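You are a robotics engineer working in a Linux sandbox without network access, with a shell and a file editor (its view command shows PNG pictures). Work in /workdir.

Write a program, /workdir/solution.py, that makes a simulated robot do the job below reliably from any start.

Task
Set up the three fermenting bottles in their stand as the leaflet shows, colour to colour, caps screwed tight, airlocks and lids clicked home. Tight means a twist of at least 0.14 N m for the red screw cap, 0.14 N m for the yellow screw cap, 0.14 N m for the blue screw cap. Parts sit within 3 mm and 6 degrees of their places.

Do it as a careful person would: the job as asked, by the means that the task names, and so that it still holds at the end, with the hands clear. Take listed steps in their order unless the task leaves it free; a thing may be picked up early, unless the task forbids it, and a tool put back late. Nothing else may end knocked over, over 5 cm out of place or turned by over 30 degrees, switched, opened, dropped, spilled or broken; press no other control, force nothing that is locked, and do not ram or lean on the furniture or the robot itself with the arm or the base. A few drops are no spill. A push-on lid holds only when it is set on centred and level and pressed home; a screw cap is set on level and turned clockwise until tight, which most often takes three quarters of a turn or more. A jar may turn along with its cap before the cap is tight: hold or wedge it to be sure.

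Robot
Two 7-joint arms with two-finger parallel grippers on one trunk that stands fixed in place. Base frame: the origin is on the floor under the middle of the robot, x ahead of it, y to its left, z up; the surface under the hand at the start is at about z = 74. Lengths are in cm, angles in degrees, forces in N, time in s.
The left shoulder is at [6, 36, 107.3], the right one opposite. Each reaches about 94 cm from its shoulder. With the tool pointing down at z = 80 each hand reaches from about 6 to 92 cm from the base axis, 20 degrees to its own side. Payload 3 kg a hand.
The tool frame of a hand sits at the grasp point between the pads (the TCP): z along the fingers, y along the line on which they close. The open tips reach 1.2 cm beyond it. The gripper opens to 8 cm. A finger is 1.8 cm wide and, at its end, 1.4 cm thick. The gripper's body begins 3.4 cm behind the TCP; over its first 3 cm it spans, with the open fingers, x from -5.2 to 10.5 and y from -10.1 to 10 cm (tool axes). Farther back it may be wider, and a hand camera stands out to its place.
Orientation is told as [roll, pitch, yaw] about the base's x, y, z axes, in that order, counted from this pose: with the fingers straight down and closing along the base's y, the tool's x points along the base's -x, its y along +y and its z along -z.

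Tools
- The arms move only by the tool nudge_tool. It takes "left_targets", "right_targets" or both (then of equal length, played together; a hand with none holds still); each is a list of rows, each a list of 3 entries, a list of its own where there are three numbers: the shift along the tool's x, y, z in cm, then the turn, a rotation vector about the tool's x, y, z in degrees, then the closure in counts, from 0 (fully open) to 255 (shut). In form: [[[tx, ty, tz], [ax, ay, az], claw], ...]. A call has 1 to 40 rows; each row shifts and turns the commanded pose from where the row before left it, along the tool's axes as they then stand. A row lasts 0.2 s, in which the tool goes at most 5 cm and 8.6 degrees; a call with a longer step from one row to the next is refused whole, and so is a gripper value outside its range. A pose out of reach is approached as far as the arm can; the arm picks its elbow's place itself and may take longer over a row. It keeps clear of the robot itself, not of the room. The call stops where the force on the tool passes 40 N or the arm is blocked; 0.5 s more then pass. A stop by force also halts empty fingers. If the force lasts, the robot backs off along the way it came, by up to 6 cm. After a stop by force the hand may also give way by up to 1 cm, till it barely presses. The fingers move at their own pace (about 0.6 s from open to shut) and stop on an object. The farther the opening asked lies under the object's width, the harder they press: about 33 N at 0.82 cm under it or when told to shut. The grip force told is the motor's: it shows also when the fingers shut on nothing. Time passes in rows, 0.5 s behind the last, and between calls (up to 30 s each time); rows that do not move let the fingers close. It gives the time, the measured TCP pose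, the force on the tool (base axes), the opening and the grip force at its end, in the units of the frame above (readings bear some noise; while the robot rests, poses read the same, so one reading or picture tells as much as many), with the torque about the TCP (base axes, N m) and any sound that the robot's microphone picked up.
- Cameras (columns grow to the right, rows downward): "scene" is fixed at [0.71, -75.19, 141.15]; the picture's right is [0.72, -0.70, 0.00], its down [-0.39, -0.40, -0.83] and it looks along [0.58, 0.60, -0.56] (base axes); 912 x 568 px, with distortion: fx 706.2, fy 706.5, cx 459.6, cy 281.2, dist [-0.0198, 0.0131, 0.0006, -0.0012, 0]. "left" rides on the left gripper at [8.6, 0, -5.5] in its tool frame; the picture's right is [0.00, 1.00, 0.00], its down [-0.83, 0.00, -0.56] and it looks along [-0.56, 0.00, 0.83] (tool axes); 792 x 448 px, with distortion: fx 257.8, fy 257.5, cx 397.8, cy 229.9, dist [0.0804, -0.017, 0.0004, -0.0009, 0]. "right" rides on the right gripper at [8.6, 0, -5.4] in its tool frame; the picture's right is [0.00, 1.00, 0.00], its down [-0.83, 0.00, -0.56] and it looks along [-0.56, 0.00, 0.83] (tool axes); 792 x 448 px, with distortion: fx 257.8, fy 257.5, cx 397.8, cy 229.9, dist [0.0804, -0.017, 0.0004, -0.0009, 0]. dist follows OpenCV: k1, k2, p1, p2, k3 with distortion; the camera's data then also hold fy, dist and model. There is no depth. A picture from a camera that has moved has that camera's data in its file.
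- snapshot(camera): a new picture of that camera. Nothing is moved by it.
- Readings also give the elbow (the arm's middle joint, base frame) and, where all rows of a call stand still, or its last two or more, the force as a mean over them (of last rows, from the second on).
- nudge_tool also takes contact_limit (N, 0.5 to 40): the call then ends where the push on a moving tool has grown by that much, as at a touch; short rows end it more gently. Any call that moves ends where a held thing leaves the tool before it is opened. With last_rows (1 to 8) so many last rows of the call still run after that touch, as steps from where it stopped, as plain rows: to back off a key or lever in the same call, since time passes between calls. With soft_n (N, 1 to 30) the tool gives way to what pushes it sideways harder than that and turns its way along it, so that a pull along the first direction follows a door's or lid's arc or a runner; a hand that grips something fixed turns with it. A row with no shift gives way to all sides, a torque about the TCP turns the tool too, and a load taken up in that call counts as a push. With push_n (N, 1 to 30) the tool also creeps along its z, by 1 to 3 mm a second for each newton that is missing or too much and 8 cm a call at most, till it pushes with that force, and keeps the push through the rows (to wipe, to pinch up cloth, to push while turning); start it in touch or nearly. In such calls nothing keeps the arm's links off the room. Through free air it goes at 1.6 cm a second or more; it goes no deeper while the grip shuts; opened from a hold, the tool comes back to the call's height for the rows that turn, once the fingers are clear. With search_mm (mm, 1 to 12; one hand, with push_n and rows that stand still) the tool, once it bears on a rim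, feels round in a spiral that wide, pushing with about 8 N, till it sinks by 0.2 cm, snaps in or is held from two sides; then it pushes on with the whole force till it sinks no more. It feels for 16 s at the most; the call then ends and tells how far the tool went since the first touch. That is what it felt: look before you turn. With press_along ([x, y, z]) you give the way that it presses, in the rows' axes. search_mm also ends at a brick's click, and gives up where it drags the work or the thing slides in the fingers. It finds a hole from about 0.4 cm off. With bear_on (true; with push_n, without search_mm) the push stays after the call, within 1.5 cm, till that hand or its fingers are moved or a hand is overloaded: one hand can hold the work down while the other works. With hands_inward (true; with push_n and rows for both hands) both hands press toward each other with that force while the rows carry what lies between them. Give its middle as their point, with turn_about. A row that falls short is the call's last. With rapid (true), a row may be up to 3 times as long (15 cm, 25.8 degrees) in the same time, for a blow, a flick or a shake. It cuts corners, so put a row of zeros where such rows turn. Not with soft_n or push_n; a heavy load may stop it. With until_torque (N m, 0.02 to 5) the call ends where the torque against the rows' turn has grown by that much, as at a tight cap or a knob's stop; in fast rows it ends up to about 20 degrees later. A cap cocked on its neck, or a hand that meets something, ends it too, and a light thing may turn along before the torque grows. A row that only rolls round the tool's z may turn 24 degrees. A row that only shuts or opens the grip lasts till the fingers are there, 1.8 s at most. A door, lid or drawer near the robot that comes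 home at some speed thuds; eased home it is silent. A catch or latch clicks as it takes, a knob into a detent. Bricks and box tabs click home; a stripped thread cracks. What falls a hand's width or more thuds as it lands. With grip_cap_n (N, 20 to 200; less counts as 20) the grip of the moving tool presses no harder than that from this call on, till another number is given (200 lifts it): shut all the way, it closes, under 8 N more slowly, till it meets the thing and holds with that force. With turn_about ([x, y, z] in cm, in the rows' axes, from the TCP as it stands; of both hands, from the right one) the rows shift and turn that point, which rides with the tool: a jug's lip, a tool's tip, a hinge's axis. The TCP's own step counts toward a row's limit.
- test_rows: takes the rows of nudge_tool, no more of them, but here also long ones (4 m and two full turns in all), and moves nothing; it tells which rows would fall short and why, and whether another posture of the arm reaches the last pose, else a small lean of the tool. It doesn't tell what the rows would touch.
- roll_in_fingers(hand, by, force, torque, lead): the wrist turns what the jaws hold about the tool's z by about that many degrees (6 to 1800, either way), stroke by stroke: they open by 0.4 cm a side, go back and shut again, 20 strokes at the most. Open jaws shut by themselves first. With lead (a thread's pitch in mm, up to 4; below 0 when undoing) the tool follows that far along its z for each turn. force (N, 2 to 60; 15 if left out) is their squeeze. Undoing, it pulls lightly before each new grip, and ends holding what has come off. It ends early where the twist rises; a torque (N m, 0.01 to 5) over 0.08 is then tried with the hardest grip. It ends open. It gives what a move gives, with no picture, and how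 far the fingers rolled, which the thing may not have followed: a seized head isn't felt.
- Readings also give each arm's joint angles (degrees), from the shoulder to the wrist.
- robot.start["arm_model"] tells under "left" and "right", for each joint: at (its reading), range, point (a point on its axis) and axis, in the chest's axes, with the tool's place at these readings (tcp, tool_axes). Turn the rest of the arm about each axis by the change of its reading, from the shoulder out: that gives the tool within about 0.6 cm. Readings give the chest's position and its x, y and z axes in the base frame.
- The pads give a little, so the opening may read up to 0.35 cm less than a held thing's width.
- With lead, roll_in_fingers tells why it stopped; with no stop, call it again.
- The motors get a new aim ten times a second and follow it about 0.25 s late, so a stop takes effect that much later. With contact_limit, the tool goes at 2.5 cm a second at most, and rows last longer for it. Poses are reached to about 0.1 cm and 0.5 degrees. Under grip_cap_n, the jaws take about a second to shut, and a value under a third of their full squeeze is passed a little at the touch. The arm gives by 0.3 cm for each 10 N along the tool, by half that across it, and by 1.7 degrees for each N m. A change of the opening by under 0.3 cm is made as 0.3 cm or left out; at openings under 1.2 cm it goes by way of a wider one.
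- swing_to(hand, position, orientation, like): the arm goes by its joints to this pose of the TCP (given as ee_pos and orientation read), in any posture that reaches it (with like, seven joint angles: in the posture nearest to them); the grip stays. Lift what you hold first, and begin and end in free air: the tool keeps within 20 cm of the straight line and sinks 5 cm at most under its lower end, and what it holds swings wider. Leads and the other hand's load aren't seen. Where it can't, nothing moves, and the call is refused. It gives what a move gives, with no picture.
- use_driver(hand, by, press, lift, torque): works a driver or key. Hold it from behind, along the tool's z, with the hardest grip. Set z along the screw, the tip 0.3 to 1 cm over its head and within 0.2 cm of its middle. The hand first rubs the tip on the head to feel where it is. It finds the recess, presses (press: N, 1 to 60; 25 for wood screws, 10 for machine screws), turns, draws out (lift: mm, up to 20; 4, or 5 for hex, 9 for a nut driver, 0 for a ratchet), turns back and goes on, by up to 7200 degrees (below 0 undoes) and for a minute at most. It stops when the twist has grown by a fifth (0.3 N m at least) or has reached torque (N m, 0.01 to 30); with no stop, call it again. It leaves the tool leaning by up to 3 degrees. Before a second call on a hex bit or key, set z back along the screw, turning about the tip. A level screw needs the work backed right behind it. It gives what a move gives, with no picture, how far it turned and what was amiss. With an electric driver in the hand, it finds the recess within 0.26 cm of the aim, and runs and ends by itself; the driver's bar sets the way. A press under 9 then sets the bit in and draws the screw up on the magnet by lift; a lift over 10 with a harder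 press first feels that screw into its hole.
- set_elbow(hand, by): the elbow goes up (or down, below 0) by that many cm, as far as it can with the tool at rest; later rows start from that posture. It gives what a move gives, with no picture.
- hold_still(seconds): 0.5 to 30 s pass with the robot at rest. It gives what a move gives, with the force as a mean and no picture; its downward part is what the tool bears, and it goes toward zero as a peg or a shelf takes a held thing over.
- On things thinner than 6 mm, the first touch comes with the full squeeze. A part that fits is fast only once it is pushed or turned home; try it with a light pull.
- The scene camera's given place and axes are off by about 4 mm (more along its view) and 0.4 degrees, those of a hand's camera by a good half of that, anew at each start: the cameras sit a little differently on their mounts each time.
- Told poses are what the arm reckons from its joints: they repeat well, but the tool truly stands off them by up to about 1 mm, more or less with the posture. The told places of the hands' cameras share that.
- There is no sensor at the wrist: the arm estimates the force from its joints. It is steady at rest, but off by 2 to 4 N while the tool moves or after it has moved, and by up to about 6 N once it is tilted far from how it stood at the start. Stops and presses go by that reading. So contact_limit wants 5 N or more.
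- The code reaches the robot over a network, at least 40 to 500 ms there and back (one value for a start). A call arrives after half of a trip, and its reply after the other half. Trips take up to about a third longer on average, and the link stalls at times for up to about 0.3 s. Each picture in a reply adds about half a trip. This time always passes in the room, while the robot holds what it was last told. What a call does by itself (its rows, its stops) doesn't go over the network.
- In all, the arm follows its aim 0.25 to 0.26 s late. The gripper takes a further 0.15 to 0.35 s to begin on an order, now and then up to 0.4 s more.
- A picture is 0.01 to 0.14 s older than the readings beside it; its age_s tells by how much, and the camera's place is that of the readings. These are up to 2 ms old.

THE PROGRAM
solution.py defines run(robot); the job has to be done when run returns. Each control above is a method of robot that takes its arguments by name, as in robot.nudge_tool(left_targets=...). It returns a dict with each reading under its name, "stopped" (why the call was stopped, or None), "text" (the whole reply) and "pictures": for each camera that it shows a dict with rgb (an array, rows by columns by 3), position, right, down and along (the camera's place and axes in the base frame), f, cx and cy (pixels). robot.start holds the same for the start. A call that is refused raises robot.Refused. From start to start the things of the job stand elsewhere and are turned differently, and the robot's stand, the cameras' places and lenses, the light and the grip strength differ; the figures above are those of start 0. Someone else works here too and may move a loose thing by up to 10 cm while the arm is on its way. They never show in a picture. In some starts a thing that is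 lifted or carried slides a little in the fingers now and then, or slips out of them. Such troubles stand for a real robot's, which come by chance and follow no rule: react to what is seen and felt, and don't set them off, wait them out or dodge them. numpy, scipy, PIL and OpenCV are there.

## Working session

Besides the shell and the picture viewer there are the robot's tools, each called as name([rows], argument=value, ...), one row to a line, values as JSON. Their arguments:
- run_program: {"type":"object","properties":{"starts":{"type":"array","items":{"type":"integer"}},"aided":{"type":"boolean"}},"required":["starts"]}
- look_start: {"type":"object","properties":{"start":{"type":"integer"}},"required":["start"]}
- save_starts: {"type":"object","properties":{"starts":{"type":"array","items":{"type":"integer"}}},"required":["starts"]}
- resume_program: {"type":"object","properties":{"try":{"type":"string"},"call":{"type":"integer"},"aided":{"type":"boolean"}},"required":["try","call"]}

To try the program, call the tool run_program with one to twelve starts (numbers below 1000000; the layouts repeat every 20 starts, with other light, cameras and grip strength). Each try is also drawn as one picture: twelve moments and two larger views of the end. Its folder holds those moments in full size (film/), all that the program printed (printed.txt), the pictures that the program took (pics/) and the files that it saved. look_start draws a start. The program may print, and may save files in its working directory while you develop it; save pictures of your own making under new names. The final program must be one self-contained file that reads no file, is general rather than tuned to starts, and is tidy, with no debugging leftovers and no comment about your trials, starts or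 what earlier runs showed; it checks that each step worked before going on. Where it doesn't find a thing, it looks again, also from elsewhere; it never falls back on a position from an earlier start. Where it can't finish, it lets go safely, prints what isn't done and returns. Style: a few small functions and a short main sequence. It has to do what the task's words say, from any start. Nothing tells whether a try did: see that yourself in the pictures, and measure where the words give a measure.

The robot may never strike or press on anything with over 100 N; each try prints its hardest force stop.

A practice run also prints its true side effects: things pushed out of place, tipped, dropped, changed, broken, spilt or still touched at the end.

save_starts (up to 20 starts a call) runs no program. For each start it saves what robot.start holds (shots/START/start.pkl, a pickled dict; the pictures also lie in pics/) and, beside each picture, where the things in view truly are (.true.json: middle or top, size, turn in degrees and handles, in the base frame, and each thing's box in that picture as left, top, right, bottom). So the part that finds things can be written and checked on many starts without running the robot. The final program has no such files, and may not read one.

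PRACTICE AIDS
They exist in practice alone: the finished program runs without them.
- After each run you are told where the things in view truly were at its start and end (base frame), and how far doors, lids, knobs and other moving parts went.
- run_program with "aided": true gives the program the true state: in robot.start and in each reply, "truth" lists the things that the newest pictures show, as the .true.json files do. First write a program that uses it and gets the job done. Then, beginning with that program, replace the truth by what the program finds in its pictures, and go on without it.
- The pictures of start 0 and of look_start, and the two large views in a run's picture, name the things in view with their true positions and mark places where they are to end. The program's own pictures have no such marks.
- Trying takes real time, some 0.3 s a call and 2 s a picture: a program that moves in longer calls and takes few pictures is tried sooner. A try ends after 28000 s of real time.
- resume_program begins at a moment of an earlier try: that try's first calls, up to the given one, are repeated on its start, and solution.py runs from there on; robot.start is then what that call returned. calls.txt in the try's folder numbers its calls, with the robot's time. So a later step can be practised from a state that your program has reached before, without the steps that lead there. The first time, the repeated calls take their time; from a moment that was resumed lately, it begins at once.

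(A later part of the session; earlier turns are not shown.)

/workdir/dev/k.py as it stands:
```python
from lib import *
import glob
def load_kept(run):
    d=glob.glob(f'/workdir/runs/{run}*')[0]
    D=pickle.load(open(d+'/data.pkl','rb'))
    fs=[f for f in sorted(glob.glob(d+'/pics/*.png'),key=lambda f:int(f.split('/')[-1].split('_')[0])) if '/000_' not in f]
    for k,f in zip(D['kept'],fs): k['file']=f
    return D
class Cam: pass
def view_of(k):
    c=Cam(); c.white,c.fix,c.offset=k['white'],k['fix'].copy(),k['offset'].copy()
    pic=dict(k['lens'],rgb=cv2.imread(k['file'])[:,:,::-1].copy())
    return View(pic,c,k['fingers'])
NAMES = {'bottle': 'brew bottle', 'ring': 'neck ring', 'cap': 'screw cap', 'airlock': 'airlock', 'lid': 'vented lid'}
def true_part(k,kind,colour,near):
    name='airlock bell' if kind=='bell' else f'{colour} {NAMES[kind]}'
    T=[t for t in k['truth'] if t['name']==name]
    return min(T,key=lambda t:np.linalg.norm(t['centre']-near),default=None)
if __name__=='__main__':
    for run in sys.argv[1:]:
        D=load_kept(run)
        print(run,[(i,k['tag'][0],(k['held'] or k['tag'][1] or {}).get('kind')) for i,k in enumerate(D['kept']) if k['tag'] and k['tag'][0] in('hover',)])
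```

```bash
cd /workdir && sed -n 860,1453p solution.py
```

```text
        gaps = obstacles.query(points, eps=0.2, distance_upper_bound=10)[0]
        gaps[..., 10:HAND] = np.minimum(gaps, points[..., 2] - TABLE)[..., 10:HAND]
        hand, forearm = gaps[..., :len(balls)] - balls[:, 3], gaps[..., len(balls):] - LIMB_RADIUS
        return np.minimum(hand.min(-1), forearm.min(-1) / 2)  # the elbow wanders, so the forearm needs more room


# ---------------------------------------------------------------- planning

# Where a part is held: how far up its axis, and how far beyond the TCP that point lies.
HOLD = {"bottle": (5.0, 0), "ring": (0.15, 0.8), "cap": (-0.1, 0.5), "airlock": (0.7, 0), "bell": (1.05, 0.6), "lid": (0.05, 0.5)}
PLAY, ROOMY = 1.2, 2.3  # how much wider than a part the fingers open, on the table and at the stand
HOVER = 6.0
EASY, AWKWARD, TOO_DEAR = 2.0, 3.5, 9.0
YAWS, PITCHES = np.arange(0, 360, 10.0), (-36, -26, -20, -12, 0, 12, 20, 28, 36, 46)
TILTS = (-32, 54)  # the steepest pitches near the table, from one to the other of which a part is turned over
DRAG = 6.0


def ranked(arm, obstacles, poses, opening):
    """(cost, pose) for coming down on each of the poses with the fingers at that opening, the cheapest first."""
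    poses = arm.wound(poses)
    costs = arm.strain(poses) + 0.002 * abs(arm.twist(poses)) + 0.012 * abs(poses[:, 4])
    poses, costs = poses[costs < TOO_DEAR], costs[costs < TOO_DEAR]
    if len(poses):
        descents = raised(poses[:, None], np.linspace(0, HOVER, 3))
        costs += 6 * np.exp(-arm.clearance(obstacles, descents, hand_balls(opening)).min(1) / 0.6)
    return [(costs[i], poses[i]) for i in costs.argsort() if costs[i] < TOO_DEAR]


def posed(pitch, yaws):
    return grid([0.0], [0], [0], [0], [pitch], yaws).reshape(-1, 6)


def off_the_table(poses):
    """Poses of one pitch, raised as far as the finger tips need it or, at the steepest pitches, the hand's body."""
    pitch = poses[0, 4]
    lowest = 2.3 if pitch in TILTS else 0.2 + 1.2 * np.cos(np.radians(pitch)) + 0.9 * abs(np.sin(np.radians(pitch)))
    return raised(poses, np.maximum(TABLE + lowest - poses[:, 2], 0))


def grasps(part, pitch, yaws):
    """Poses at which the fingers hold a part."""
    poses = posed(pitch, yaws)
    height, depth = (0, 0) if endwise(in_tool(poses[0], part)) or part.inverted else HOLD[part.kind]
    poses[:, :3] = part.centre + height * part.axis - depth * frame(poses)[..., 2]
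    return off_the_table(poses)


def ways_to_grasp(arms, world, part):
    """(cost, arm, ranked grasps) for each way in which the part can sit in the fingers, the cheapest first."""
    obstacles, found = world.obstacles([part]), []
    sides = range(0, 360, 180 if part.kind == "bottle" else 90)
    for yaws in [[azimuth(part.axis) + side] for side in sides] if part.lying else [YAWS]:
        for poses in (grasps(part, pitch, yaws) for pitch in (TILTS if part.inverted else PITCHES)):
            held = in_tool(poses[0], part)
            found += [(picks[0][0] + endwise(held), arm, picks) for arm in arms
                      if (picks := ranked(arm, obstacles, poses, span(held) + PLAY))]
    return sorted(found, key=lambda way: way[0])


def upright_pitch(held):
    return np.degrees(np.arctan2(held.axis[0], -held.axis[2]))


def settings(held, centre, pitch, yaws):
    """Poses that bring a held part's middle to a place."""
    poses = posed(pitch, yaws)
    poses[:, :3] = centre - frame(poses) @ held.centre
    return poses


def ways_to_seat(arm, obstacles, held, seat):
    """Ranked poses that set the held part on its seat; dearer where the hand hides the seat from the camera."""
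    pitch = upright_pitch(held)
    if endwise(held) or abs(pitch) > 80:
        return []
    puts = ranked(arm, obstacles, settings(held, seat.centre, pitch, YAWS), span(held) + ROOMY)
    return [(cost + AWKWARD * (pitch > 55), pose) for cost, pose in puts]


def plans(arms, world, part, colour):
    """(cost, arm, ranked grasps, ranked poses on the seat) for mounting a part in one go, the cheapest first."""
    obstacles, seat, found = world.obstacles(world.stacks[colour]), world.seat(part.kind, colour), []
    for cost, arm, picks in ways_to_grasp(arms, world, part):
        if len(found) < 6 and (puts := ways_to_seat(arm, obstacles, in_tool(picks[0][1], part), seat)):
            found.append((cost + puts[0][0], arm, picks, puts))
    return sorted(found, key=lambda plan: plan[0])


def cheapest(options):
    return options[0][0] if options else TOO_DEAR


def resting_pitch(held):
    """The pitch at which the held part can be put on the table: upright where that is possible."""
    pitch = 0.0 if endwise(held) else upright_pitch(held)
    if not endwise(held) and (abs(pitch) > 55 or held.kind == "airlock"):
        pitch -= np.copysign(90, pitch)
    return np.clip(pitch, *TILTS) if held.kind in ("cap", "bell", "lid") else pitch


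def settled(part):
    """A part that is let go on the table, once it has come to rest."""
    return rested(part, heading(azimuth(part.axis)) if part.lying else UP * np.sign(part.axis[2]))


def ways_to_put_aside(arms, arm, world):
    """Ranked poses that put the held part on free table, from where it is easy to mount."""
    held, pitch, obstacles, found = arm.held, resting_pitch(arm.held), world.obstacles(), []
    later, part, colour = world.ahead(held.kind), settled(in_room(posed(pitch, [0])[0], held)), world.stack_for(held)
    room = obstacles.query(world.spots + 2 * UP)[0].clip(max=8) - 0.03 * apart(world.spots, world.stand.top)
    choices = np.array([off_the_table(settings(held, np.append(s[:2], part.centre[2]), pitch, YAWS[::3])) for s in world.spots])
    for poses in choices[np.argsort(np.median(arm.strain(arm.wound(choices)), 1) - room)[:12]]:
        for cost, pose in ranked(arm, obstacles, poses, span(held) + PLAY)[:8 if part.lying else 1]:
            found.append((cost + cheapest(plans(arms, later, settled(in_room(pose, held)), colour)), pose))
        found.sort(key=lambda way: way[0])
        if cheapest(found) < EASY:
            break
    return found


def ways_to_drag(arms, world, part):
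    """(cost, arm, pose, shift) for dragging a part into the open with the finger tips behind it, or else on top of it."""
    rest, body, found = replace(world, loose=[p for p in world.loose if p is not part]), skin(part), []
    obstacles, others, fixed = world.obstacles(), rest.obstacles(), world.obstacles(world.loose)
    poses, middle = np.vstack([posed(p, YAWS) for p in PITCHES]), painted_middle(part)
    for way in heading(YAWS[::2]):
        moved = replace(part, centre=part.centre + DRAG * way)
        if fixed.query([body + s * way for s in (3, DRAG)])[0].min() < 0.5 or apart(world.spots, moved.centre).min() > 5:
            continue
        afterwards = cheapest(ways_to_grasp(arms, rest, moved))
        behind = middle + way * (min((body - middle) @ way) - 1.6) + 2.5 * UP
        on_top = np.append((middle - 0.4 * RADIUS[part.kind] * way)[:2], body[:, 2].max() + 1.9)
        for extra, place in ((0, behind), (AWKWARD, on_top)):
            poses[:, :3], shift = place, np.append(way * (DRAG + 1), [0, 0, 0])
            found += [(cost + extra + afterwards, arm, pose, shift) for arm in arms for cost, pose in ranked(arm, obstacles, poses, 0)[:9]
                      if arm.clearance(others, pose + np.outer([0.5, 1], shift), hand_balls(0)).min() > 0.2]
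    return sorted(found, key=lambda way: way[0])


def longest_stroke(arm, world, cap):
    """The longest clockwise turn that the hand can make on a cap: its degrees and its first pose."""
    free = ranked(arm, world.obstacles(world.stacks[cap.colour]), grasps(cap, 0, YAWS), WIDTH["cap"] + ROOMY)
    poses = sorted((pose for cost, pose in free if cost < EASY), key=lambda pose: pose[5])
    runs = np.split(np.reshape(poses, (-1, 6)), np.flatnonzero(np.diff([pose[5] for pose in poses]) > 11) + 1)
    run = max(runs, key=len)
    return (run[-1, 5] - run[0, 5], run[-1]) if len(run) else (0, None)


def routes(arm, obstacles, goal):
    """Ways to a pose, up, across and down, perhaps drawn back on the way and tilting at another yaw; the safest first."""
    ways, balls = [], arm.balls()
    for height, farthest in grid([99, 104, 109], [100, 70, 60, 50, 40]).reshape(-1, 2):
        ends = np.array([arm.aim, goal])
        ends[:, 0], ends[:, 2] = ends[:, 0].clip(max=farthest), ends[:, 2].clip(min=height)
        ways.append([*ends, goal])
        for yaw in np.add.outer(ends[:, 5], [-45, 0, 45]).ravel() if np.ptp(ends[:, 4]) > 40 else []:
            corners = np.linspace(*ends, 4)
            corners[1:3, 4], corners[1:3, 5] = ends[:, 4], yaw
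            ways.append([*corners, goal])

    def cost(way):
        poses = trail([arm.aim, *way], 2.5, 12)
        return 6 * np.exp(-arm.clearance(obstacles, poses, balls) / 1.2).sum() + arm.strain(poses).max() + 0.02 * len(poses)

    return sorted(ways, key=cost)


def reachable(arm, world, choices):
    """The cheapest of the ranked poses that the arm confirms it can come down on, or None."""
    obstacles = world.obstacles()
    for _, pose in choices[:1] + choices[1:12:2]:
        if any(arm.can_follow([*way, pose]) for way in routes(arm, obstacles, raised(pose, HOVER))[:7:6]):
            return pose


# ---------------------------------------------------------------- looking round

OUTLOOKS = {"left": [(40, 34), (47, 6), (64, 10), (56, 40)],
            "right": [(43, -24), (59, -22), (64, -52), (54, -74), (40, -78), (50, -56)]}
CLOSE = (8, 6, 4, 3, 2, 2)  # pixels within which edges are sought in a close view, round by round


def rest_pose(arm):
    return np.array([32, 64 * arm.sign, 110, 0, 0, 0.0])


def travel(arm, world, goal):
    """Takes the hand to a pose, fast only where there is plenty of room."""
    if abs(goal - arm.aim).max() > 1:
        obstacles = world.obstacles()
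        way = next((w for w in routes(arm, obstacles, goal)[:12] if arm.can_follow(w)), None)
        if way is None:
            arm.shunned.append(goal)
            raise Failed(f"the {arm.side} arm finds no way")
        for pose in way:
            roomy = arm.clearance(obstacles, trail([arm.aim, pose], 2.5, 12), arm.balls()).min() > 4.5
            arm.go(pose, pace=FAST if roomy and pose[2] > arm.aim[2] - 3 else SLOW)


def park(arms, world, but=None):
    """Takes the hands to their rest poses, and there unwinds a shoulder that has crept round."""
    for arm in arms:
        if arm is not but or arm.crept > 80:
            travel(arm, world, rest_pose(arm))
        if arm.crept > 20 and apart(arm.aim, rest_pose(arm)) < 2:
            arm.swing(rest_pose(arm))


def tour(arms, aside):
    """Pictures of the whole table from high above it, taken from the rest poses and back."""
    views = []
    for arm in arms:
        arm.grip(8)
        for x, y in OUTLOOKS[arm.side]:
            arm.go(np.array([x - abs(aside), y + aside, 110, 0, 15, 0]), pace=FAST)
            views.append(arm.look())
        arm.go(rest_pose(arm), pace=FAST)
    return views


def calibrate(arm, stand, leaflet):
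    """Finds the camera's fix from views round the stand; returns the stand as this arm sees it."""
    place, views = np.array([min(stand.top[0] - 2, leaflet[:, 0].min() - 10), stand.top[1], 0]), []
    outward = azimuth(place - arm.shoulder)
    poses = [np.array([*place[:2], z, 0, pitch, outward - arm.sign * yaw])
             for yaw, pitch, z in [(0, -25, 97), (-90, 0, 94), (0, 0, 94), (90, 0, 94), (180, 0, 94), (90, 25, 95)]]
    arm.go(raised(poses[0], 10), pace=FAST)
    for pose in poses:
        if arm.can_follow([pose]):
            arm.go(pose, pace=FAST)
            views.append(arm.look())
    arm.go(raised(arm.aim, 10), rest_pose(arm), pace=FAST)
    return stand.refined(views, [1, 1, 0.05, 1e-3, 1e-3, 3] + [0.2] * 6, (14, 12, 10, *CLOSE))


def survey(arms):
    """Finds the stand, the parts and the obstacles, and brings both arms to agree on where they are."""
    for arm in arms:
        arm.go(raised(arm.aim, 110 - arm.aim[2]), rest_pose(arm), pace=FAST)
    for aside in (0, 6, -6):
        views = tour(arms, aside)
        if stand := find_stand(views):
            break
    else:
        raise Failed("the stand is not to be seen")
    leaflet, _ = backdrop(views, stand)
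    seen = [calibrate(arm, stand, leaflet) for arm in arms]
    stand = Stand(np.append(np.mean([s.top[:2] for s in seen], 0), TABLE + STAND_SIZE[2]), seen[0].yaw)
    for arm, own in zip(arms, seen):
        arm.camera.offset = stand.top - own.top
        arm.aim = arm.pose
    world = World(stand, *backdrop(views, stand))
    world.find_parts(views)
    world.find_clutter(views)
    world.find_spots()
    return world


def on_table(view, part):
    """A loose part as a close view shows it: much as it was, or else stood up or fallen over."""
    def fitted(axes):
        rough = max((match(view, rested(part, axis), 1.5) for axis in axes), key=lambda p: p.score)
        fine = refine([view], [rough], [0.2, 0.2, 1e-3, 1e-3, 1e-3, 5 if rough.lying else 1e-3], CLOSE[2:])
        return replace(fine, score=rough.score + fine.score)

    seen = fitted(heading(azimuth(part.axis) + np.arange(-30, 31, 10)) if part.lying else [part.axis])
    if seen.score < 1.45 or part.tumbled:
        axes = resting_axes(part.kind, fallen=True) + [-UP, -seen.axis] * (part.kind == "cap")
        others = [replace(fitted([a]), tumbled=True) for a in axes if part.kind not in CUPS or a[2] or a @ part.axis > -0.1]
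        seen = max([seen, *others], key=lambda p: p.score + 0.15 * (p is seen and part.kind != "cap"))
    return way_round([view], seen) if seen.tumbled else seen


def in_fingers(view, pose, held):
    """The held part as a view shows it; it may have slid or swung between the pads."""
    part, axes, fits = in_room(pose, held), frame(pose).T, []
    for x, z, swing in grid(*[[0, -0.4, 0.4, -0.8, 0.8]] * 2, [0, -5, 5]).reshape(-1, 3):
        about = turn(swing * axes[1])
        guess = replace(part, centre=pose[:3] + about @ (part.centre - pose[:3]) + [x, 0, z] @ axes, axis=about @ part.axis)
        fits.append(refine([view], [guess], [0.2, 0.05, 0.2, 0.5, 2 if swing else 0.5, 0.5], (7, 5, 3, 2), axes))
    stiffness = 0.004 * max(HALF[part.kind], 3)
    return max(fits, key=lambda p: p.score - 0.1 * np.linalg.norm(p.centre - part.centre) - stiffness * angle(p.axis, part.axis))


def seat_in_view(view, world, kind, colour, hider):
    """A part's seat as a close view shows it, by the stack under it or, while that is mere glass, by the stand."""
    seat, stack, fits = world.seat(kind, colour), world.stacks[colour][:STEPS.index(kind)], []
    spread = [0.25, 0.25, 0.15] + [0.01] * 3
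    for start in grid(*[[0, -0.35, 0.35]] * 2, [0]).reshape(-1, 3):
        if len(stack) > 1:
            guess = [replace(p, centre=p.centre + start) for p in stack[:4]]
            fit = refine([view], guess, spread, CLOSE, hiders=[hider, *stack[4:]])
            fits.append((fit.score, fit.centre - stack[:4][-1].centre))
        else:
            guess = replace(world.stand, top=world.stand.top + start)
            fit = guess.refined([view], spread, CLOSE, [hider, *sum(world.stacks.values(), [])])
            fits.append((fit.score, fit.top - world.stand.top))
    score, shift = max(fits, key=lambda f: f[0] - 0.2 * np.linalg.norm(f[1]))
    if score < 0.35:
        raise Failed(f"the seat of the {seat} is not where it was")
    return replace(seat, centre=seat.centre + shift, score=score)


def height_over_seat(view, world, kind, colour, expected):
    """How far over its seat a view shows a part that has been put there."""
    seat = seat_in_view(view, world, kind, colour, world.seat(kind, colour))
    part, hiders = replace(seat, centre=seat.centre + expected * UP), world.stacks[colour] * (kind == "bell")
    fits = [refine([view], [part], [0.08, 0.08, 0.3, 1, 1, 1], reaches, hiders=hiders) for reaches in (CLOSE, CLOSE[3:])]
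    fit = max(fits, key=lambda p: p.score)
    if fit.score + match(view, part, 0.3).score < 1 or abs(fit.centre[2] - part.centre[2]) > 0.9:
        raise Failed(f"the {part} is not on its seat")
    world.centre_stack(colour, fit.centre)
    return fit.centre[2] - seat.centre[2]


# ---------------------------------------------------------------- doing

# How far over its seat a part first meets what takes it, and how far over it a light push leaves it.
ENTRY = {"bottle": 2.0, "ring": 2.9, "cap": 1.5, "airlock": 1.8, "bell": 3.0, "lid": 1.7}
RESTS = {"bottle": 0.0, "ring": 0.0, "cap": 0.42, "airlock": 0.15, "bell": 0.3, "lid": 0.3}
CLICKS = ("airlock", "lid")
NUDGES = [(0, 0), (0, 0), (0.22, 0), (-0.22, 0), (0, 0.22), (0, -0.22), (0.45, 0), (-0.45, 0)]
TIGHT, CAP_PUSH, THREAD = 0.14, 22.0, 540.0  # N m, N, degrees


def pick(arm, world, part, grasp):
    """Takes a loose part off the table."""
    width = span(in_tool(grasp, part))
    arm.grip(width + PLAY)
    travel(arm, world, raised(grasp, HOVER))
    arm.shunned.append(grasp)  # until it has worked
    for _ in range(2):
        before, seen = replace(part), on_table(arm.look(), part)
        if seen.score < 1.05:
            world.loose.remove(part)
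            raise Failed(f"the {part} is not where it was")
        part.centre, part.axis, part.tumbled = seen.centre, seen.axis, seen.tumbled
        swung = wrapped(azimuth(part.axis) - azimuth(before.axis)) if part.lying else 0
        if angle(part.axis, before.axis) > 40:
            raise Failed(f"the {part} does not rest as it seemed to")
        grasp = grasps(part, grasp[4], [grasp[5] + swung])[0]
        arm.go(raised(grasp, HOVER - 1))
        if apart(part.centre, before.centre) < 0.6:
            break
    if arm.lower(grasp) > 0.3:
        raise Failed(f"something is in the way of the {part}")
    arm.grip(0)
    if abs(arm.read("opening") - width) > 0.4:
        raise Failed(f"the fingers missed the {part}")
    arm.held = in_tool(arm.pose, part)
    arm.held.centre[1] = 0
    arm.shunned.pop()
    world.loose.remove(part)
    arm.go(raised(arm.aim, HOVER))


def put_aside(arms, arm, world):
    """Sets the held part down on free table."""
    pose = reachable(arm, world, ways_to_put_aside(arms, arm, world))
    if pose is None:
        raise Failed(f"there is no room for the {arm.held}")
    travel(arm, world, raised(pose, 4.5))
    if arm.lower(raised(pose, -0.3)) > 4:
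        arm.shunned.append(pose)
        raise Failed(f"the {arm.held} does not get down to the table")
    world.loose.append(settled(in_room(pose, arm.held)))
    arm.release(span(arm.held) + PLAY)
    arm.go(raised(arm.aim, HOVER))


def drag(arms, world, part):
    """Drags a part that no hand can grasp into the open."""
    for _, arm, pose, way in ways_to_drag(arms, world, part)[:24:4]:
        park(arms, world, but=arm)
        if reachable(arm, world, [(0, pose)]) is not None:
            arm.grip(0)
            travel(arm, world, raised(pose, HOVER))
            arm.lower(raised(pose, -1.3))
            arm.press(8)
            arm.move(arm.aim + way, CREEP, contact_limit=20)
            return arm.go(raised(arm.aim, HOVER))


def shift(arms, world, part):
    """Moves a part from where it is hard to mount to where that is easy."""
    for _, arm, picks in ways_to_grasp(arms, world, part)[:6]:
        park(arms, world, but=arm)
        if (grasp := reachable(arm, world, picks)) is not None:
            pick(arm, world, part, grasp)
            return put_aside(arms, arm, world)
    drag(arms, world, part)
    raise Failed(f"no hand could grasp the {part}")


def make_room(arms, world):
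    """Moves the parts that the bottles would hem in."""
    for part in [p for p in world.loose if p.kind != "bottle"]:
        later = world.ahead(part.kind)
        if cheapest(plans(arms, later, part, world.stack_for(part))) > AWKWARD:
            if cheapest(ways_to_grasp(arms, world, part)) + 1 < cheapest(ways_to_grasp(arms, later, part)):
                shift(arms, world, part)


def fetch(arms, world, seat, colour, limit):
    """Picks up the part for a seat, if it can be mounted in one go at less than that cost; returns the arm that has it."""
    options = [(*plan, part) for part in world.loose_for(seat) for plan in plans(arms, world, part, colour)]
    for cost, arm, picks, puts, part in sorted((o for o in options if o[0] < limit), key=lambda o: o[0]):
        park(arms, world, but=arm)
        if (grasp := reachable(arm, world, picks)) is not None and reachable(arm, world, puts) is not None:
            pick(arm, world, part, grasp)
            return arm


def aligned(arm, world, colour, yaw):
    """The pose that brings the held part onto its seat, from one view of both."""
    view = arm.look()
    part = in_fingers(view, arm.pose, arm.held)
    if part.score < 0.5:
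        raise Failed(f"the {part} has shifted too far in the fingers")
    arm.held = in_tool(arm.pose, part)
    return settings(arm.held, seat_in_view(view, world, part.kind, colour, part).centre, upright_pitch(arm.held), [yaw])[0]


def insert(arm, world, colour, pose):
    """Lowers the held part onto its seat; where it lands on a rim, lifts it, looks again and tries a little aside."""
    kind = arm.held.kind
    for nudge in NUDGES:
        arm.go(raised(pose, ENTRY[kind] + 2))
        pose = aligned(arm, world, colour, pose[5])
        pose[:3] += nudge @ heading(pose[5] + np.array([0, 90]))
        arm.go(raised(pose, ENTRY[kind] + 0.6))
        arm.heard = ""
        if arm.lower(raised(pose, RESTS[kind] - 0.4)) < 0.8:
            return
    raise Failed(f"the {arm.held} does not go in")


def press_home(arm):
    """Presses down, harder and harder, until there is a click."""
    lowest = arm.pose[2] - 1.2
    while "snap" not in arm.heard:
        if arm.read("wrist_force")[2] > 31 or arm.pose[2] < lowest or arm.move(raised(arm.aim, -0.2), CREEP):
            if "snap" not in arm.heard:
                raise Failed(f"the {arm.held} did not click")


def check_seated(arm, world, kind, colour):
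    height_over_seat(arm.look(), world, kind, colour, RESTS[kind] * (kind == "cap"))
    world.stacks[colour].append(world.seat(kind, colour))


def press_again(arm, part, yaw):
    """Presses a mounted part down, which may be home already and then gives no click."""
    arm.grip(WIDTH[part.kind] + ROOMY)
    arm.lower(grasps(part, 0, [yaw])[0])
    arm.grip(0)
    arm.heard = ""
    with suppress(Failed):
        press_home(arm)
    arm.release(WIDTH[part.kind] + ROOMY)
    arm.go(raised(arm.aim, HOVER))


def seated(arms, world, seat, colour):
    """Whether a look from a new side shows a part on its seat."""
    obstacles, poses = world.obstacles(world.stacks[colour]), grasps(seat, 0, YAWS)
    outlooks = [(cost, arm, pose) for arm in arms for cost, pose in ranked(arm, obstacles, poses, WIDTH[seat.kind] + ROOMY)]
    for _, arm, pose in sorted(outlooks, key=lambda outlook: outlook[0])[:1]:
        arm.shunned.append(pose)
        park(arms, world, but=arm)
        travel(arm, world, raised(pose, HOVER))
        with suppress(Failed):
            check_seated(arm, world, seat.kind, colour)
    found = len(world.stacks[colour]) > STEPS.index(seat.kind)
    if found and seat.kind in CLICKS:
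        press_again(arm, world.stacks[colour][-1], pose[5])
    return found


def mount(arms, world, kind, colour):
    """Fetches a part, puts it on its seat and checks that it is there; one that has gone astray may be there already."""
    seat = world.seat(kind, colour)
    astray = sum(not p.tumbled for p in world.loose_for(seat)) < world.wanted().count((kind, seat.colour))
    if len(world.stacks[colour]) > STEPS.index(kind) or astray and seated(arms, world, seat, colour):
        return
    if not world.loose_for(seat):
        raise Failed(f"the {seat} is not to be seen")
    arm = fetch(arms, world, seat, colour, AWKWARD)
    if arm is None:
        shift(arms, world, world.loose_for(seat)[0])
        arm = fetch(arms, world, seat, colour, TOO_DEAR)
    pose = arm and reachable(arm, world, ways_to_seat(arm, world.obstacles(world.stacks[colour]), arm.held, seat))
    if pose is None:
        raise Failed(f"no hand gets the {seat} to its seat")
    travel(arm, world, raised(pose, ENTRY[kind] + 2))
    insert(arm, world, colour, pose)
    if kind in CLICKS:
        press_home(arm)
    arm.release(span(arm.held) + ROOMY)
    arm.go(raised(arm.aim, HOVER))
    check_seated(arm, world, kind, colour)


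def stroke(arm, start, length):
    """Grips the cap, bears down so that its bottle stays put, and turns; returns how far, and the mean twist."""
    arm.go(start, start, pace=(1.2, 8))
    arm.grip(0)
    if abs(arm.read("opening") - WIDTH["cap"]) > 0.4:
        raise Failed("the fingers missed the cap")
    arm.press(CAP_PUSH)
    arm.press(CAP_PUSH)
    twists = []
    while not twists or len(twists) < 6 and arm.pose[2] > start[2] - 0.55:
        arm.press(CAP_PUSH, length / 6)
        twists.append(arm.read("ft_torque")[2])
    if arm.pose[2] < start[2] - 1.2:
        raise Failed("the fingers slid off the cap")
    arm.release(WIDTH["cap"] + ROOMY)
    return len(twists) * length / 6, np.mean(twists)


def tighten(arms, world, colour):
    """Screws a cap down by two turns or more, until a stroke takes enough more twist than the free-running first."""
    cap = world.stacks[colour][-1]
    arm, length, start = max(((a, *longest_stroke(a, world, cap)) for a in arms), key=lambda o: o[1] + 0.5 * o[0].aim[0])
    if length < 45:
        raise Failed(f"no hand has room to turn the {cap}")
    park(arms, world, but=arm)
    arm.grip(WIDTH["cap"] + ROOMY)
    travel(arm, world, raised(start, HOVER))
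    start[:3] += seat_in_view(arm.look(), world, "cap", colour, replace(cap, centre=cap.centre + RESTS["cap"] * UP)).centre - cap.centre
    arm.go(raised(start, 3))
    if arm.lower(raised(start, RESTS["cap"])) > 0.3:
        arm.shunned.append(start)
        raise Failed(f"something is in the way of the {cap}")
    turned, twists = 0, []
    while turned < 720 or twists[-1] - twists[0] < TIGHT and turned < 1400:
        degrees, twist = stroke(arm, raised(start, 0.05 + RESTS["cap"] * max(0, 1 - turned / THREAD)), length)
        turned, twists = turned + degrees, [*twists, twist]
    arm.go(raised(arm.aim, HOVER))
    if height_over_seat(arm.look(), world, "cap", colour, 0) > 0.3:
        raise Failed(f"the {cap} is not screwed down")
    print(f"the {cap} is down, with a twist of {twists[-1] - twists[0]:.2f} N m")


def empty_hands(arms, world):
    """Lifts the hands, puts down what they hold and parks them; where that fails, first goes back by the joints."""
    for by_joints in (False, False, True, True, True):
        try:
            for arm in arms:
                if arm.held is None:
                    arm.release(max(arm.read("opening") + PLAY, 3))
                arm.move(raised(arm.aim, np.clip(109 - arm.aim[2], 0, 30 if by_joints else HOVER)))
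                arm.aim = arm.pose
                if by_joints:
                    arm.swing(rest_pose(arm))
                if arm.held:
                    put_aside(arms, arm, world)
            return park(arms, world)
        except Failed as trouble:
            print(f"{trouble}; backing off")
    raise Failed("the hands do not get clear")


def persist(step, arms, world, *what):
    """Tries a step until it works, looking the table over again after each failure; tells whether it did."""
    for aside in (0, 5, -5) * 3:
        try:
            step(arms, world, *what)
            return True
        except Failed as trouble:
            print(f"{trouble}; looking again")
        empty_hands(arms, world)
        views = tour(arms, aside)
        world.follow_stand(views)
        world.find_parts(views, fallen=True)
    return False


def run(robot):
    arms, undone = [Arm(robot, side) for side in ("left", "right")], {}
    try:
        world = survey(arms)
        persist(make_room, arms, world)
        for kind in STEPS:
            for colour in (c for c in COLOURS if c not in undone):
                if not persist(mount, arms, world, kind, colour) or kind == "cap" and not persist(tighten, arms, world, colour):
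                    undone[colour] = kind
        empty_hands(arms, world)
    except Failed as trouble:
        print("not done:", trouble)
    for colour, kind in undone.items():
        print(f"not done: the {colour} bottle from its {kind} on")
```

```bash
cd /workdir && ls runs | tail -14 && for d in runs/029_*; do echo $d; grep -h -i "twist" $d/log.txt $d/printed.txt 2>/dev/null | cut -c1-220 | head -8; done
```

```text
028_start141
028_start147
029_start154
029_start162
029_start164
029_start165
029_start166
029_start168
029_start170
029_start171
029_start172
029_start173
029_start177
029_start178
runs/029_start154
TWISTS [-0.05 -0.05  0.27]
TWISTS [-0.04  0.06  0.26]
TWISTS [-0.06  0.02  0.25]
the yellow cap is down, with a twist of 0.32 N m
the red cap is down, with a twist of 0.30 N m
the blue cap is down, with a twist of 0.30 N m
runs/029_start162
TWISTS [-0.    0.02  0.22]
TWISTS [0.14 0.22 0.47]
TWISTS [-0.08  0.05  0.24]
the yellow cap is down, with a twist of 0.22 N m
the red cap is down, with a twist of 0.33 N m
the blue cap is down, with a twist of 0.32 N m
runs/029_start164
TWISTS [0.02 0.06 0.2 ]
TWISTS [-0.03  0.06  0.25]
TWISTS [-0.05  0.02  0.24]
the yellow cap is down, with a twist of 0.18 N m
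the red cap is down, with a twist of 0.28 N m
the blue cap is down, with a twist of 0.29 N m
runs/029_start165
TWISTS [0.15 0.23 0.45]
TWISTS [0.12 0.12 0.39]
TWISTS [0.2  0.23 0.38]
the yellow cap is down, with a twist of 0.29 N m
the red cap is down, with a twist of 0.27 N m
the blue cap is down, with a twist of 0.18 N m
runs/029_start166
TWISTS [-0.18 -0.07  0.14]
TWISTS [-0.14 -0.07  0.04]
TWISTS [0.11 0.11 0.24 0.29]
the yellow cap is down, with a twist of 0.31 N m
the red cap is down, with a twist of 0.18 N m
the blue cap is down, with a twist of 0.19 N m
runs/029_start168
TWISTS [0.08 0.16 0.39]
TWISTS [0.1  0.14 0.28 0.39]
TWISTS [0.12 0.17 0.31]
the yellow cap is down, with a twist of 0.31 N m
the red cap is down, with a twist of 0.29 N m
the blue cap is down, with a twist of 0.18 N m
runs/029_start170
TWISTS [-0.01  0.05  0.25]
TWISTS [0.   0.01 0.28]
TWISTS [-0.03  0.05  0.26]
the yellow cap is down, with a twist of 0.26 N m
the red cap is down, with a twist of 0.28 N m
the blue cap is down, with a twist of 0.29 N m
runs/029_start171
TWISTS [-0.05  0.01  0.12]
TWISTS [-0.08 -0.01  0.11]
TWISTS [-0.02  0.02  0.17]
the yellow cap is down, with a twist of 0.17 N m
the red cap is down, with a twist of 0.19 N m
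the blue cap is down, with a twist of 0.19 N m
runs/029_start172
TWISTS [0.1  0.1  0.33]
TWISTS [0.11 0.14 0.29]
TWISTS [0.11 0.14 0.39]
the yellow cap is down, with a twist of 0.23 N m
the red cap is down, with a twist of 0.18 N m
the blue cap is down, with a twist of 0.28 N m
runs/029_start173
TWISTS [0.03 0.07 0.33]
TWISTS [0.08 0.1  0.37]
TWISTS [0.09 0.11 0.34]
the yellow cap is down, with a twist of 0.30 N m
the red cap is down, with a twist of 0.29 N m
the blue cap is down, with a twist of 0.26 N m
runs/029_start177
TWISTS [-0.05 -0.03  0.3 ]
TWISTS [-0.05 -0.02  0.21]
TWISTS [-0.02 -0.08  0.24]
the yellow cap is down, with a twist of 0.35 N m
the red cap is down, with a twist of 0.26 N m
the blue cap is down, with a twist of 0.25 N m
runs/029_start178
TWISTS [-0.02  0.02  0.25]
TWISTS [-0.11 -0.03  0.19]
TWISTS [0.04 0.07 0.25]
the yellow cap is down, with a twist of 0.28 N m
the red cap is down, with a twist of 0.30 N m
the blue cap is down, with a twist of 0.21 N m
```

```bash
cd /workdir && cat dev/f.sh; cat dev/k2.py; grep -n "DBG" src/*.py | cut -c1-200; dev/f.sh 029_start165 "does not go in" 70 3 200
```

```text
#!/bin/bash
# f.sh RUN PATTERN before after
grep -n -B${3:-12} -A${4:-2} -E "$2" /workdir/runs/$1*/log.txt | sed -E 's/ +/ /g; s/np\.[A-Za-z0-9_]+//g' | cut -c1-${5:-210}
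from k import *
from util import tile
def crop(v,centre,size=5.5,px=330):
    # a pinhole view towards centre
    a=unit(centre-v.eye); r=unit(np.cross(a,UP)); u=np.cross(r,a)
    s=np.linspace(-size,size,px); P=centre+grid(-s,s)@np.array([u,r])
    im=v.sample(v.lens['rgb'],P)[:,:,::-1].copy()
    def to(points):
        d=points-v.eye; d=d/(d@a)[:,None]*np.linalg.norm(centre-v.eye)
        return np.stack([(d@r+size),(size-d@u)],1)*(px-1)/(2*size)
    return im,to
def draw(im,to,pts,col):
    for p in to(pts): cv2.circle(im,tuple((p*16).astype(int)),12,col,-1,cv2.LINE_AA,4)
if __name__=='__main__':
    D=load_kept(sys.argv[1]); ims=[]
    for i in map(int,sys.argv[2:]):
        k=D['kept'][i]; v=view_of(k); seat=Part(**k['tag'][1])
        c=seat.centre+UP*(2 if k['held'] else 0)
        im,to=crop(v,c,6.5,400); cv2.putText(im,f"{i} {k['tag'][0]} {seat} p{k['pose'][4]:.0f}",(3,14),0,.5,(255,255,255),1); ims.append(im)
    cv2.imwrite('/tmp/a.png',tile(ims,4))
src/c_fit.py:111:    log("CONTRAST", round(1 - rings.min() / (rings.max() + 1e-6), 2))  # DBG
src/d_world.py:76:    log("RACK", round(score, 2), (a + b) / 2)  # DBG
src/d_world.py:141:        log("STAND", stand, self.stand)  # DBG
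src/e_arm.py:97:        note_test(self, poses, answer)  # DBG
src/e_arm.py:108:        show(self, pose, options)  # DBG
src/e_arm.py:133:        show(self, pose, {"wing": 1})  # DBG
src/e_arm.py:167:        keep(self, picture, fingers)  # DBG
src/g_job.py:81:    note_world(arms, world, seen)  # DBG
src/g_job.py:97:    note_fit("loose", part, seen)  # DBG
src/g_job.py:126:    log("SEAT", round(score, 2), shift)  # DBG
src/g_job.py:138:    log("SITS", part, round(fit.score, 2), round(match(view, part, 0.3).score, 2), fit.centre - part.centre, err(seat))  # DBG
src/g_job.py:183:    note_held("picked", arm)  # DBG
src/g_job.py:206:            log("DRAG", part, part.centre, arm.side, pose, way)  # DBG
src/g_job.py:220:            log("SHIFT", part, part.centre, arm.side, grasp, picks[0][0])  # DBG
src/g_job.py:242:            log("FETCH", part, part.centre, arm.side, grasp, round(cost, 2))  # DBG
src/g_job.py:249:    note_held("hover", arm, world.seat(arm.held.kind, colour))  # DBG
src/g_job.py:252:    log("HELD", round(part.score, 2), in_tool(arm.pose, part).centre - arm.held.centre, round(upright_pitch(in_tool(arm.pose, part)) - upright_pitch(arm.held), 1), err(part))  # DBG
src/g_job.py:334:    note_held("in", arm, seat)  # DBG
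src/g_job.py:337:    note_held("after", arm, seat)  # DBG
src/g_job.py:353:        note_turn(arm, STATE["cap"])  # DBG
src/g_job.py:364:    log("TIGHTEN", colour, arm.side, length, start); STATE["cap"] = cap  # DBG
src/g_job.py:370:    note_held("cap", arm, cap)  # DBG
src/g_job.py:381:    note_held("tight", arm, cap)  # DBG
src/g_job.py:385:    log("TWISTS", np.array(twists))  # DBG
src/g_job.py:400:                    arm.look()  # DBG
src/g_job.py:405:            log("FAILED2", trouble)  # DBG
src/g_job.py:417:            log("FAILED", trouble)  # DBG
src/g_job.py:422:        note_loose(world)  # DBG
src/g_job.py:427:    robot = Spy(robot)  # DBG
src/g_job.py:439:    finally:  # DBG
src/g_job.py:440:        dump()  # DBG
303- #277 521.6 r [ 40.57 17.8 75.44 -0.1 12.2 100. ] miss [ 0.07 0.03 -0.12] F [0.3 1.9 0.7] w 4.83 c J [ 41 50 20 94 -31 51 -22] 
304- #278 523.5 r [ 40.58 17.79 75.45 -0.2 12.2 100. ] miss [ 0.08 0.02 -0.11] F [0.3 2. 0.8] w 3.6 J [ 41 50 20 94 -31 51 -22] 
305-PICKED yellow cap ? 
306- #279 525.5 r [ 40.53 17.77 81.52 -0.1 12.2 100. ] miss [ 0.03 -0. -0.04] F [-0.2 0.3 -0.8] w 3.6 J [ 40 43 22 97 -28 56 -23] ?
307- #282 527.8 r [ 40.52 17.69 98.93 -0.1 12.2 100. ] miss [ 0.01 -0.08 -0.07] F [ 1. -0.1 -0.7] w 3.6 J [ 37 28 27 94 -21 72 -30] ?
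308- #283 531.0 r [ 40.08 -15.06 98.92 0. 12.2 79.9 ] miss [-0.02 -0.01 -0.08] F [-0.3 -0.2 -1. ] w 3.6 J [ 18 -15 17 146 -5 57 -43] ?
309- #284 533.9 r [ 40.08 -15.07 91.09 0. 12.2 79.9 ] miss [-0.02 -0.02 -0.11] F [-0.5 1. 0. ] w 3.6 J [ 17 -5 17 150 -10 44 -38] ?
310-HOVER yellow cap ? seat ?
311- picture 53
312-HELD 0.88 [-0.01 -0.06 -0.08] -0.0 ?
313-SEAT 0.78 [ 0.01 0.01 -0.01]
314- #286 536.0 r [ 39.99 -15.01 89.71 0. 12.2 79.9 ] miss [-0.05 0.04 -0. ] F [ 0.3 -0.6 1.4] w 3.6 J [ 17 -3 18 150 -12 42 -36] ?
315- #287 537.6 r [ 40.01 -15.02 88.81 0. 12.2 79.9 ] miss [-0.03 0.03 1.18] F [-0.4 0.8 0.8] w 3.6 c J [ 17 -2 18 150 -13 41 -36] stopped in row 5 (right hand): the force on the tool changed by as mu
316- #288 538.9 r [ 40.02 -14.99 88.77 0. 12.2 79.9 ] miss [-0.02 0.06 1.14] F [ 1.4 -0.2 0. ] w 3.6 c J [ 17 -1 18 150 -13 41 -36] stopped in row 2 (right hand): the force on the tool changed by as m
317- #289 540.1 r [ 40.02 -15.04 91.11 0. 12.2 79.9 ] miss [-0.02 0.01 -0. ] F [-0.1 0.3 -0.7] w 3.6 J [ 17 -5 18 150 -10 44 -38] ?
318-HOVER yellow cap ? seat ?
319- picture 54
320-HELD 0.81 [ 0.08 0.06 -0.05] -3.7 ?
321-SEAT 0.77 [-0.02 0. 0.04]
322- #291 542.1 r [ 40.06 -15.03 89.74 0.1 8.4 79.9 ] miss [-0.03 -0.02 0.04] F [-0.9 -0.9 0.6] w 3.6 J [ 17 -4 17 152 -8 38 -40] ?
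323- #292 543.8 r [ 40.07 -15.03 88.88 0.1 8.5 79.9 ] miss [-0.02 -0.02 1.26] F [0.8 0.6 0.5] w 3.6 c J [ 17 -3 17 152 -9 37 -39] stopped in row 4 (right hand): the force on the tool changed by as muc
324- #293 545.0 r [ 40.09 -15.01 88.87 0.1 8.5 79.9 ] miss [0. 0. 1.25] F [ 1.3 -0.2 1.3] w 3.6 c J [ 17 -3 17 152 -9 37 -39] stopped in row 2 (right hand): the force on the tool changed by as much as
325- #294 546.2 r [ 40.09 -15.01 91.07 0.1 8.4 79.9 ] miss [ 0. 0. -0.03] F [ 0.2 -0.3 -1.7] w 3.6 J [ 17 -6 17 152 -7 40 -41] ?
326-HOVER yellow cap ? seat ?
327- picture 55
328-HELD 0.82 [-0.11 -0.03 0.1 ] -0.1 ?
329-SEAT 0.8 [-0.02 -0.01 0.05]
330- #296 548.3 r [ 40.06 -14.9 89.78 0.1 8.5 79.9 ] miss [-0.02 -0. -0.05] F [1.2 0.3 1.8] w 3.6 J [ 17 -4 17 152 -8 38 -40] ?
331- #297 550.0 r [ 40.09 -14.87 88.89 0.1 8.5 79.9 ] miss [0.01 0.03 1.14] F [-0.7 -0.1 0.7] w 3.6 c J [ 17 -3 17 152 -9 37 -39] stopped in row 4 (right hand): the force on the tool changed by as muc
332- #298 551.2 r [ 40.11 -14.85 88.86 0.1 8.5 79.9 ] miss [0.03 0.05 1.11] F [-1.1 1.1 0.6] w 3.59 c J [ 17 -2 17 152 -9 37 -39] stopped in row 2 (right hand): the force on the tool changed by as muc
333- #299 552.4 r [ 40.05 -14.94 91.29 -0.1 8.3 79.9 ] miss [-0.03 -0.04 0.06] F [ 0.3 0.2 -0.8] w 3.59 J [ 17 -7 17 152 -6 41 -41] ?
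334-HOVER yellow cap ? seat ?
335- picture 56
336-HELD 0.81 [ 0.05 -0. -0.06] -5.3 ?
337-SEAT 0.82 [-0. -0.01 0.05]
338- #301 554.4 r [ 40. -15.22 89.77 -0.1 3.2 80. ] miss [-0.02 0.09 -0. ] F [-0.4 -0.2 0.4] w 3.59 J [ 17 -6 15 155 -2 33 -46] ?
339- #302 556.1 r [ 40.09 -15.24 88.95 -0.1 3.2 80. ] miss [0.07 0.07 1.26] F [-0.4 0.4 1.1] w 3.59 c J [ 17 -4 15 155 -3 32 -46] stopped in row 4 (right hand): the force on the tool changed by as muc
340- #303 557.4 r [ 40.04 -15.26 88.93 -0.2 3.1 80. ] miss [0.02 0.05 1.24] F [ 0.5 -0.6 0.5] w 3.59 c J [ 17 -4 15 155 -2 31 -46] stopped in row 3 (right hand): the force on the tool changed by as mu
341- #304 558.6 r [ 40.06 -15.29 91.16 -0.2 3.1 80. ] miss [ 0.04 0.02 -0.01] F [-0.1 0.5 -1.3] w 3.59 J [ 18 -8 15 155 0 35 -47] ?
342-HOVER yellow cap ? seat ?
343- picture 57
344-HELD 0.79 [-0. 0.01 0. ] -0.1 ?
345-SEAT 0.81 [-0.02 -0.02 0.03]
346- #306 560.7 r [ 39.82 -15.03 89.78 -0.2 3.1 80. ] miss [-0.01 0.03 0.02] F [-0.2 0.3 0.4] w 3.59 J [ 17 -6 15 155 -2 33 -46] ?
347- #307 562.4 r [ 39.82 -14.99 88.91 -0.2 3.1 80. ] miss [-0.01 0.07 1.23] F [0.1 1.5 1.9] w 3.59 c J [ 17 -4 15 155 -2 31 -45] stopped in row 5 (right hand): the force on the tool changed by as muc
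348- #308 563.8 r [ 39.84 -15.04 88.85 -0.5 3.1 79.9 ] miss [0.01 0.02 1.17] F [2. 0. 0.3] w 3.59 c J [ 17 -4 15 155 -3 31 -45] stopped in row 3 (right hand): the force on the tool changed by as much 
349- #309 565.0 r [ 39.78 -15.03 91.18 -0.1 2.8 80. ] miss [-0.05 0.03 0.02] F [ 0.4 -0.1 -0.1] w 3.59 J [ 18 -8 15 155 0 35 -47] ?
350-HOVER yellow cap ? seat ?
351- picture 58
352-HELD 0.75 [ 0.05 -0.01 -0.03] -0.1 ?
353-SEAT 0.78 [-0.08 -0.03 0.04]
354- #311 567.1 r [ 40.17 -15.06 89.71 -0.2 2.7 79.9 ] miss [-0.04 0.04 -0.01] F [ 1.1 -0.7 2.3] w 3.59 J [ 17 -6 15 155 -1 32 -47] ?
355- #312 568.7 r [ 40.19 -15.07 88.96 -0.1 2.7 79.9 ] miss [-0.02 0.03 1.32] F [0.1 0.6 1. ] w 3.59 c J [ 17 -4 15 155 -2 31 -46] stopped in row 4 (right hand): the force on the tool changed by as mu
356- #313 569.9 r [ 40.19 -15.05 88.96 -0.1 2.7 79.9 ] miss [-0.02 0.05 1.32] F [0. 0. 0.7] w 3.59 c J [ 17 -4 15 155 -2 31 -46] stopped in row 2 (right hand): the force on the tool changed by as much
357- #314 571.1 r [ 40.2 -15.08 91.17 -0.1 2.7 80. ] miss [-0.01 0.02 0.05] F [ 0.4 0.9 -0.8] w 3.59 J [ 18 -8 15 154 0 35 -48] ?
358-HOVER yellow cap ? seat ?
359- picture 59
360-HELD 0.79 [-0.03 0.01 0.04] -3.6 ?
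361-SEAT 0.79 [-0.07 -0.03 0.03]
362- #316 573.2 r [ 40.06 -14.65 89.71 0.1 -0.7 80. ] miss [-0.02 0.02 -0.06] F [1. 0.3 1.5] w 3.59 J [ 18 -6 14 156 4 30 -51] ?
363- #317 575.0 r [ 40.14 -14.6 88.96 0.1 -0.7 80. ] miss [0.06 0.07 1.27] F [-0.1 0.7 0.6] w 3.57 c J [ 18 -4 14 156 4 28 -51] stopped in row 5 (right hand): the force on the tool changed by as much 
364- #318 576.2 r [ 40.09 -14.65 88.95 0.1 -0.7 80. ] miss [0.01 0.02 1.26] F [-2.1 0.7 1.1] w 3.57 c J [ 18 -5 14 156 4 28 -51] stopped in row 2 (right hand): the force on the tool changed by as much
365- #319 577.4 r [ 40.11 -14.65 91.13 0.1 -0.7 80. ] miss [ 0.03 0.02 -0.04] F [-0.6 0.8 -1. ] w 3.57 J [ 19 -8 14 156 5 32 -52] ?
366-HOVER yellow cap ? seat ?
367- picture 60
368-HELD 0.8 [ 0.04 -0.01 -0.08] -3.2 ?
369-SEAT 0.81 [-0.07 -0.03 0.02]
370- #321 579.5 r [ 39.93 -15.51 89.68 0.2 -3.7 79.9 ] miss [ 0. 0.01 -0.01] F [-0.3 1. 0.7] w 3.57 J [ 19 -7 12 158 10 27 -57] ?
371- #322 581.1 r [ 39.98 -15.51 88.94 0.2 -3.7 80. ] miss [0.05 0.01 1.33] F [ 0.5 -0.1 -0.1] w 3.57 c J [ 19 -6 12 158 10 26 -57] stopped in row 4 (right hand): the force on the tool changed by as m
372- #323 582.3 r [ 40.01 -15.48 88.93 0.1 -3.7 80. ] miss [0.08 0.04 1.32] F [-0.7 -0.2 0. ] w 3.57 c J [ 19 -6 12 158 10 26 -57] stopped in row 2 (right hand): the force on the tool changed by as mu
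373:FAILED the yellow cap does not go in
374- #324 583.7 l [ 32.02 63.91 110.1 -0.1 0. 0. ] miss [ 0.03 -0.06 0.07] F [ 0. -1.5 0.5] w 7.91 J [-40 -31 -6 145 -4 66 -44] 
375- #325 584.7 l [ 32.02 63.91 110.1 -0.1 0. 0. ] miss [ 0.03 -0.06 0.07] F [ 0. -1.4 0.5] w 7.91 J [-40 -31 -6 145 -4 66 -44] 
376- #326 586.6 r [ 39.96 -15.52 94.99 0.1 -3.7 80. ] miss [0.03 0. 0.06] F [ 0.2 -0.1 -0.2] w 3.55 J [ 20 -16 12 156 10 37 -57] ?
```

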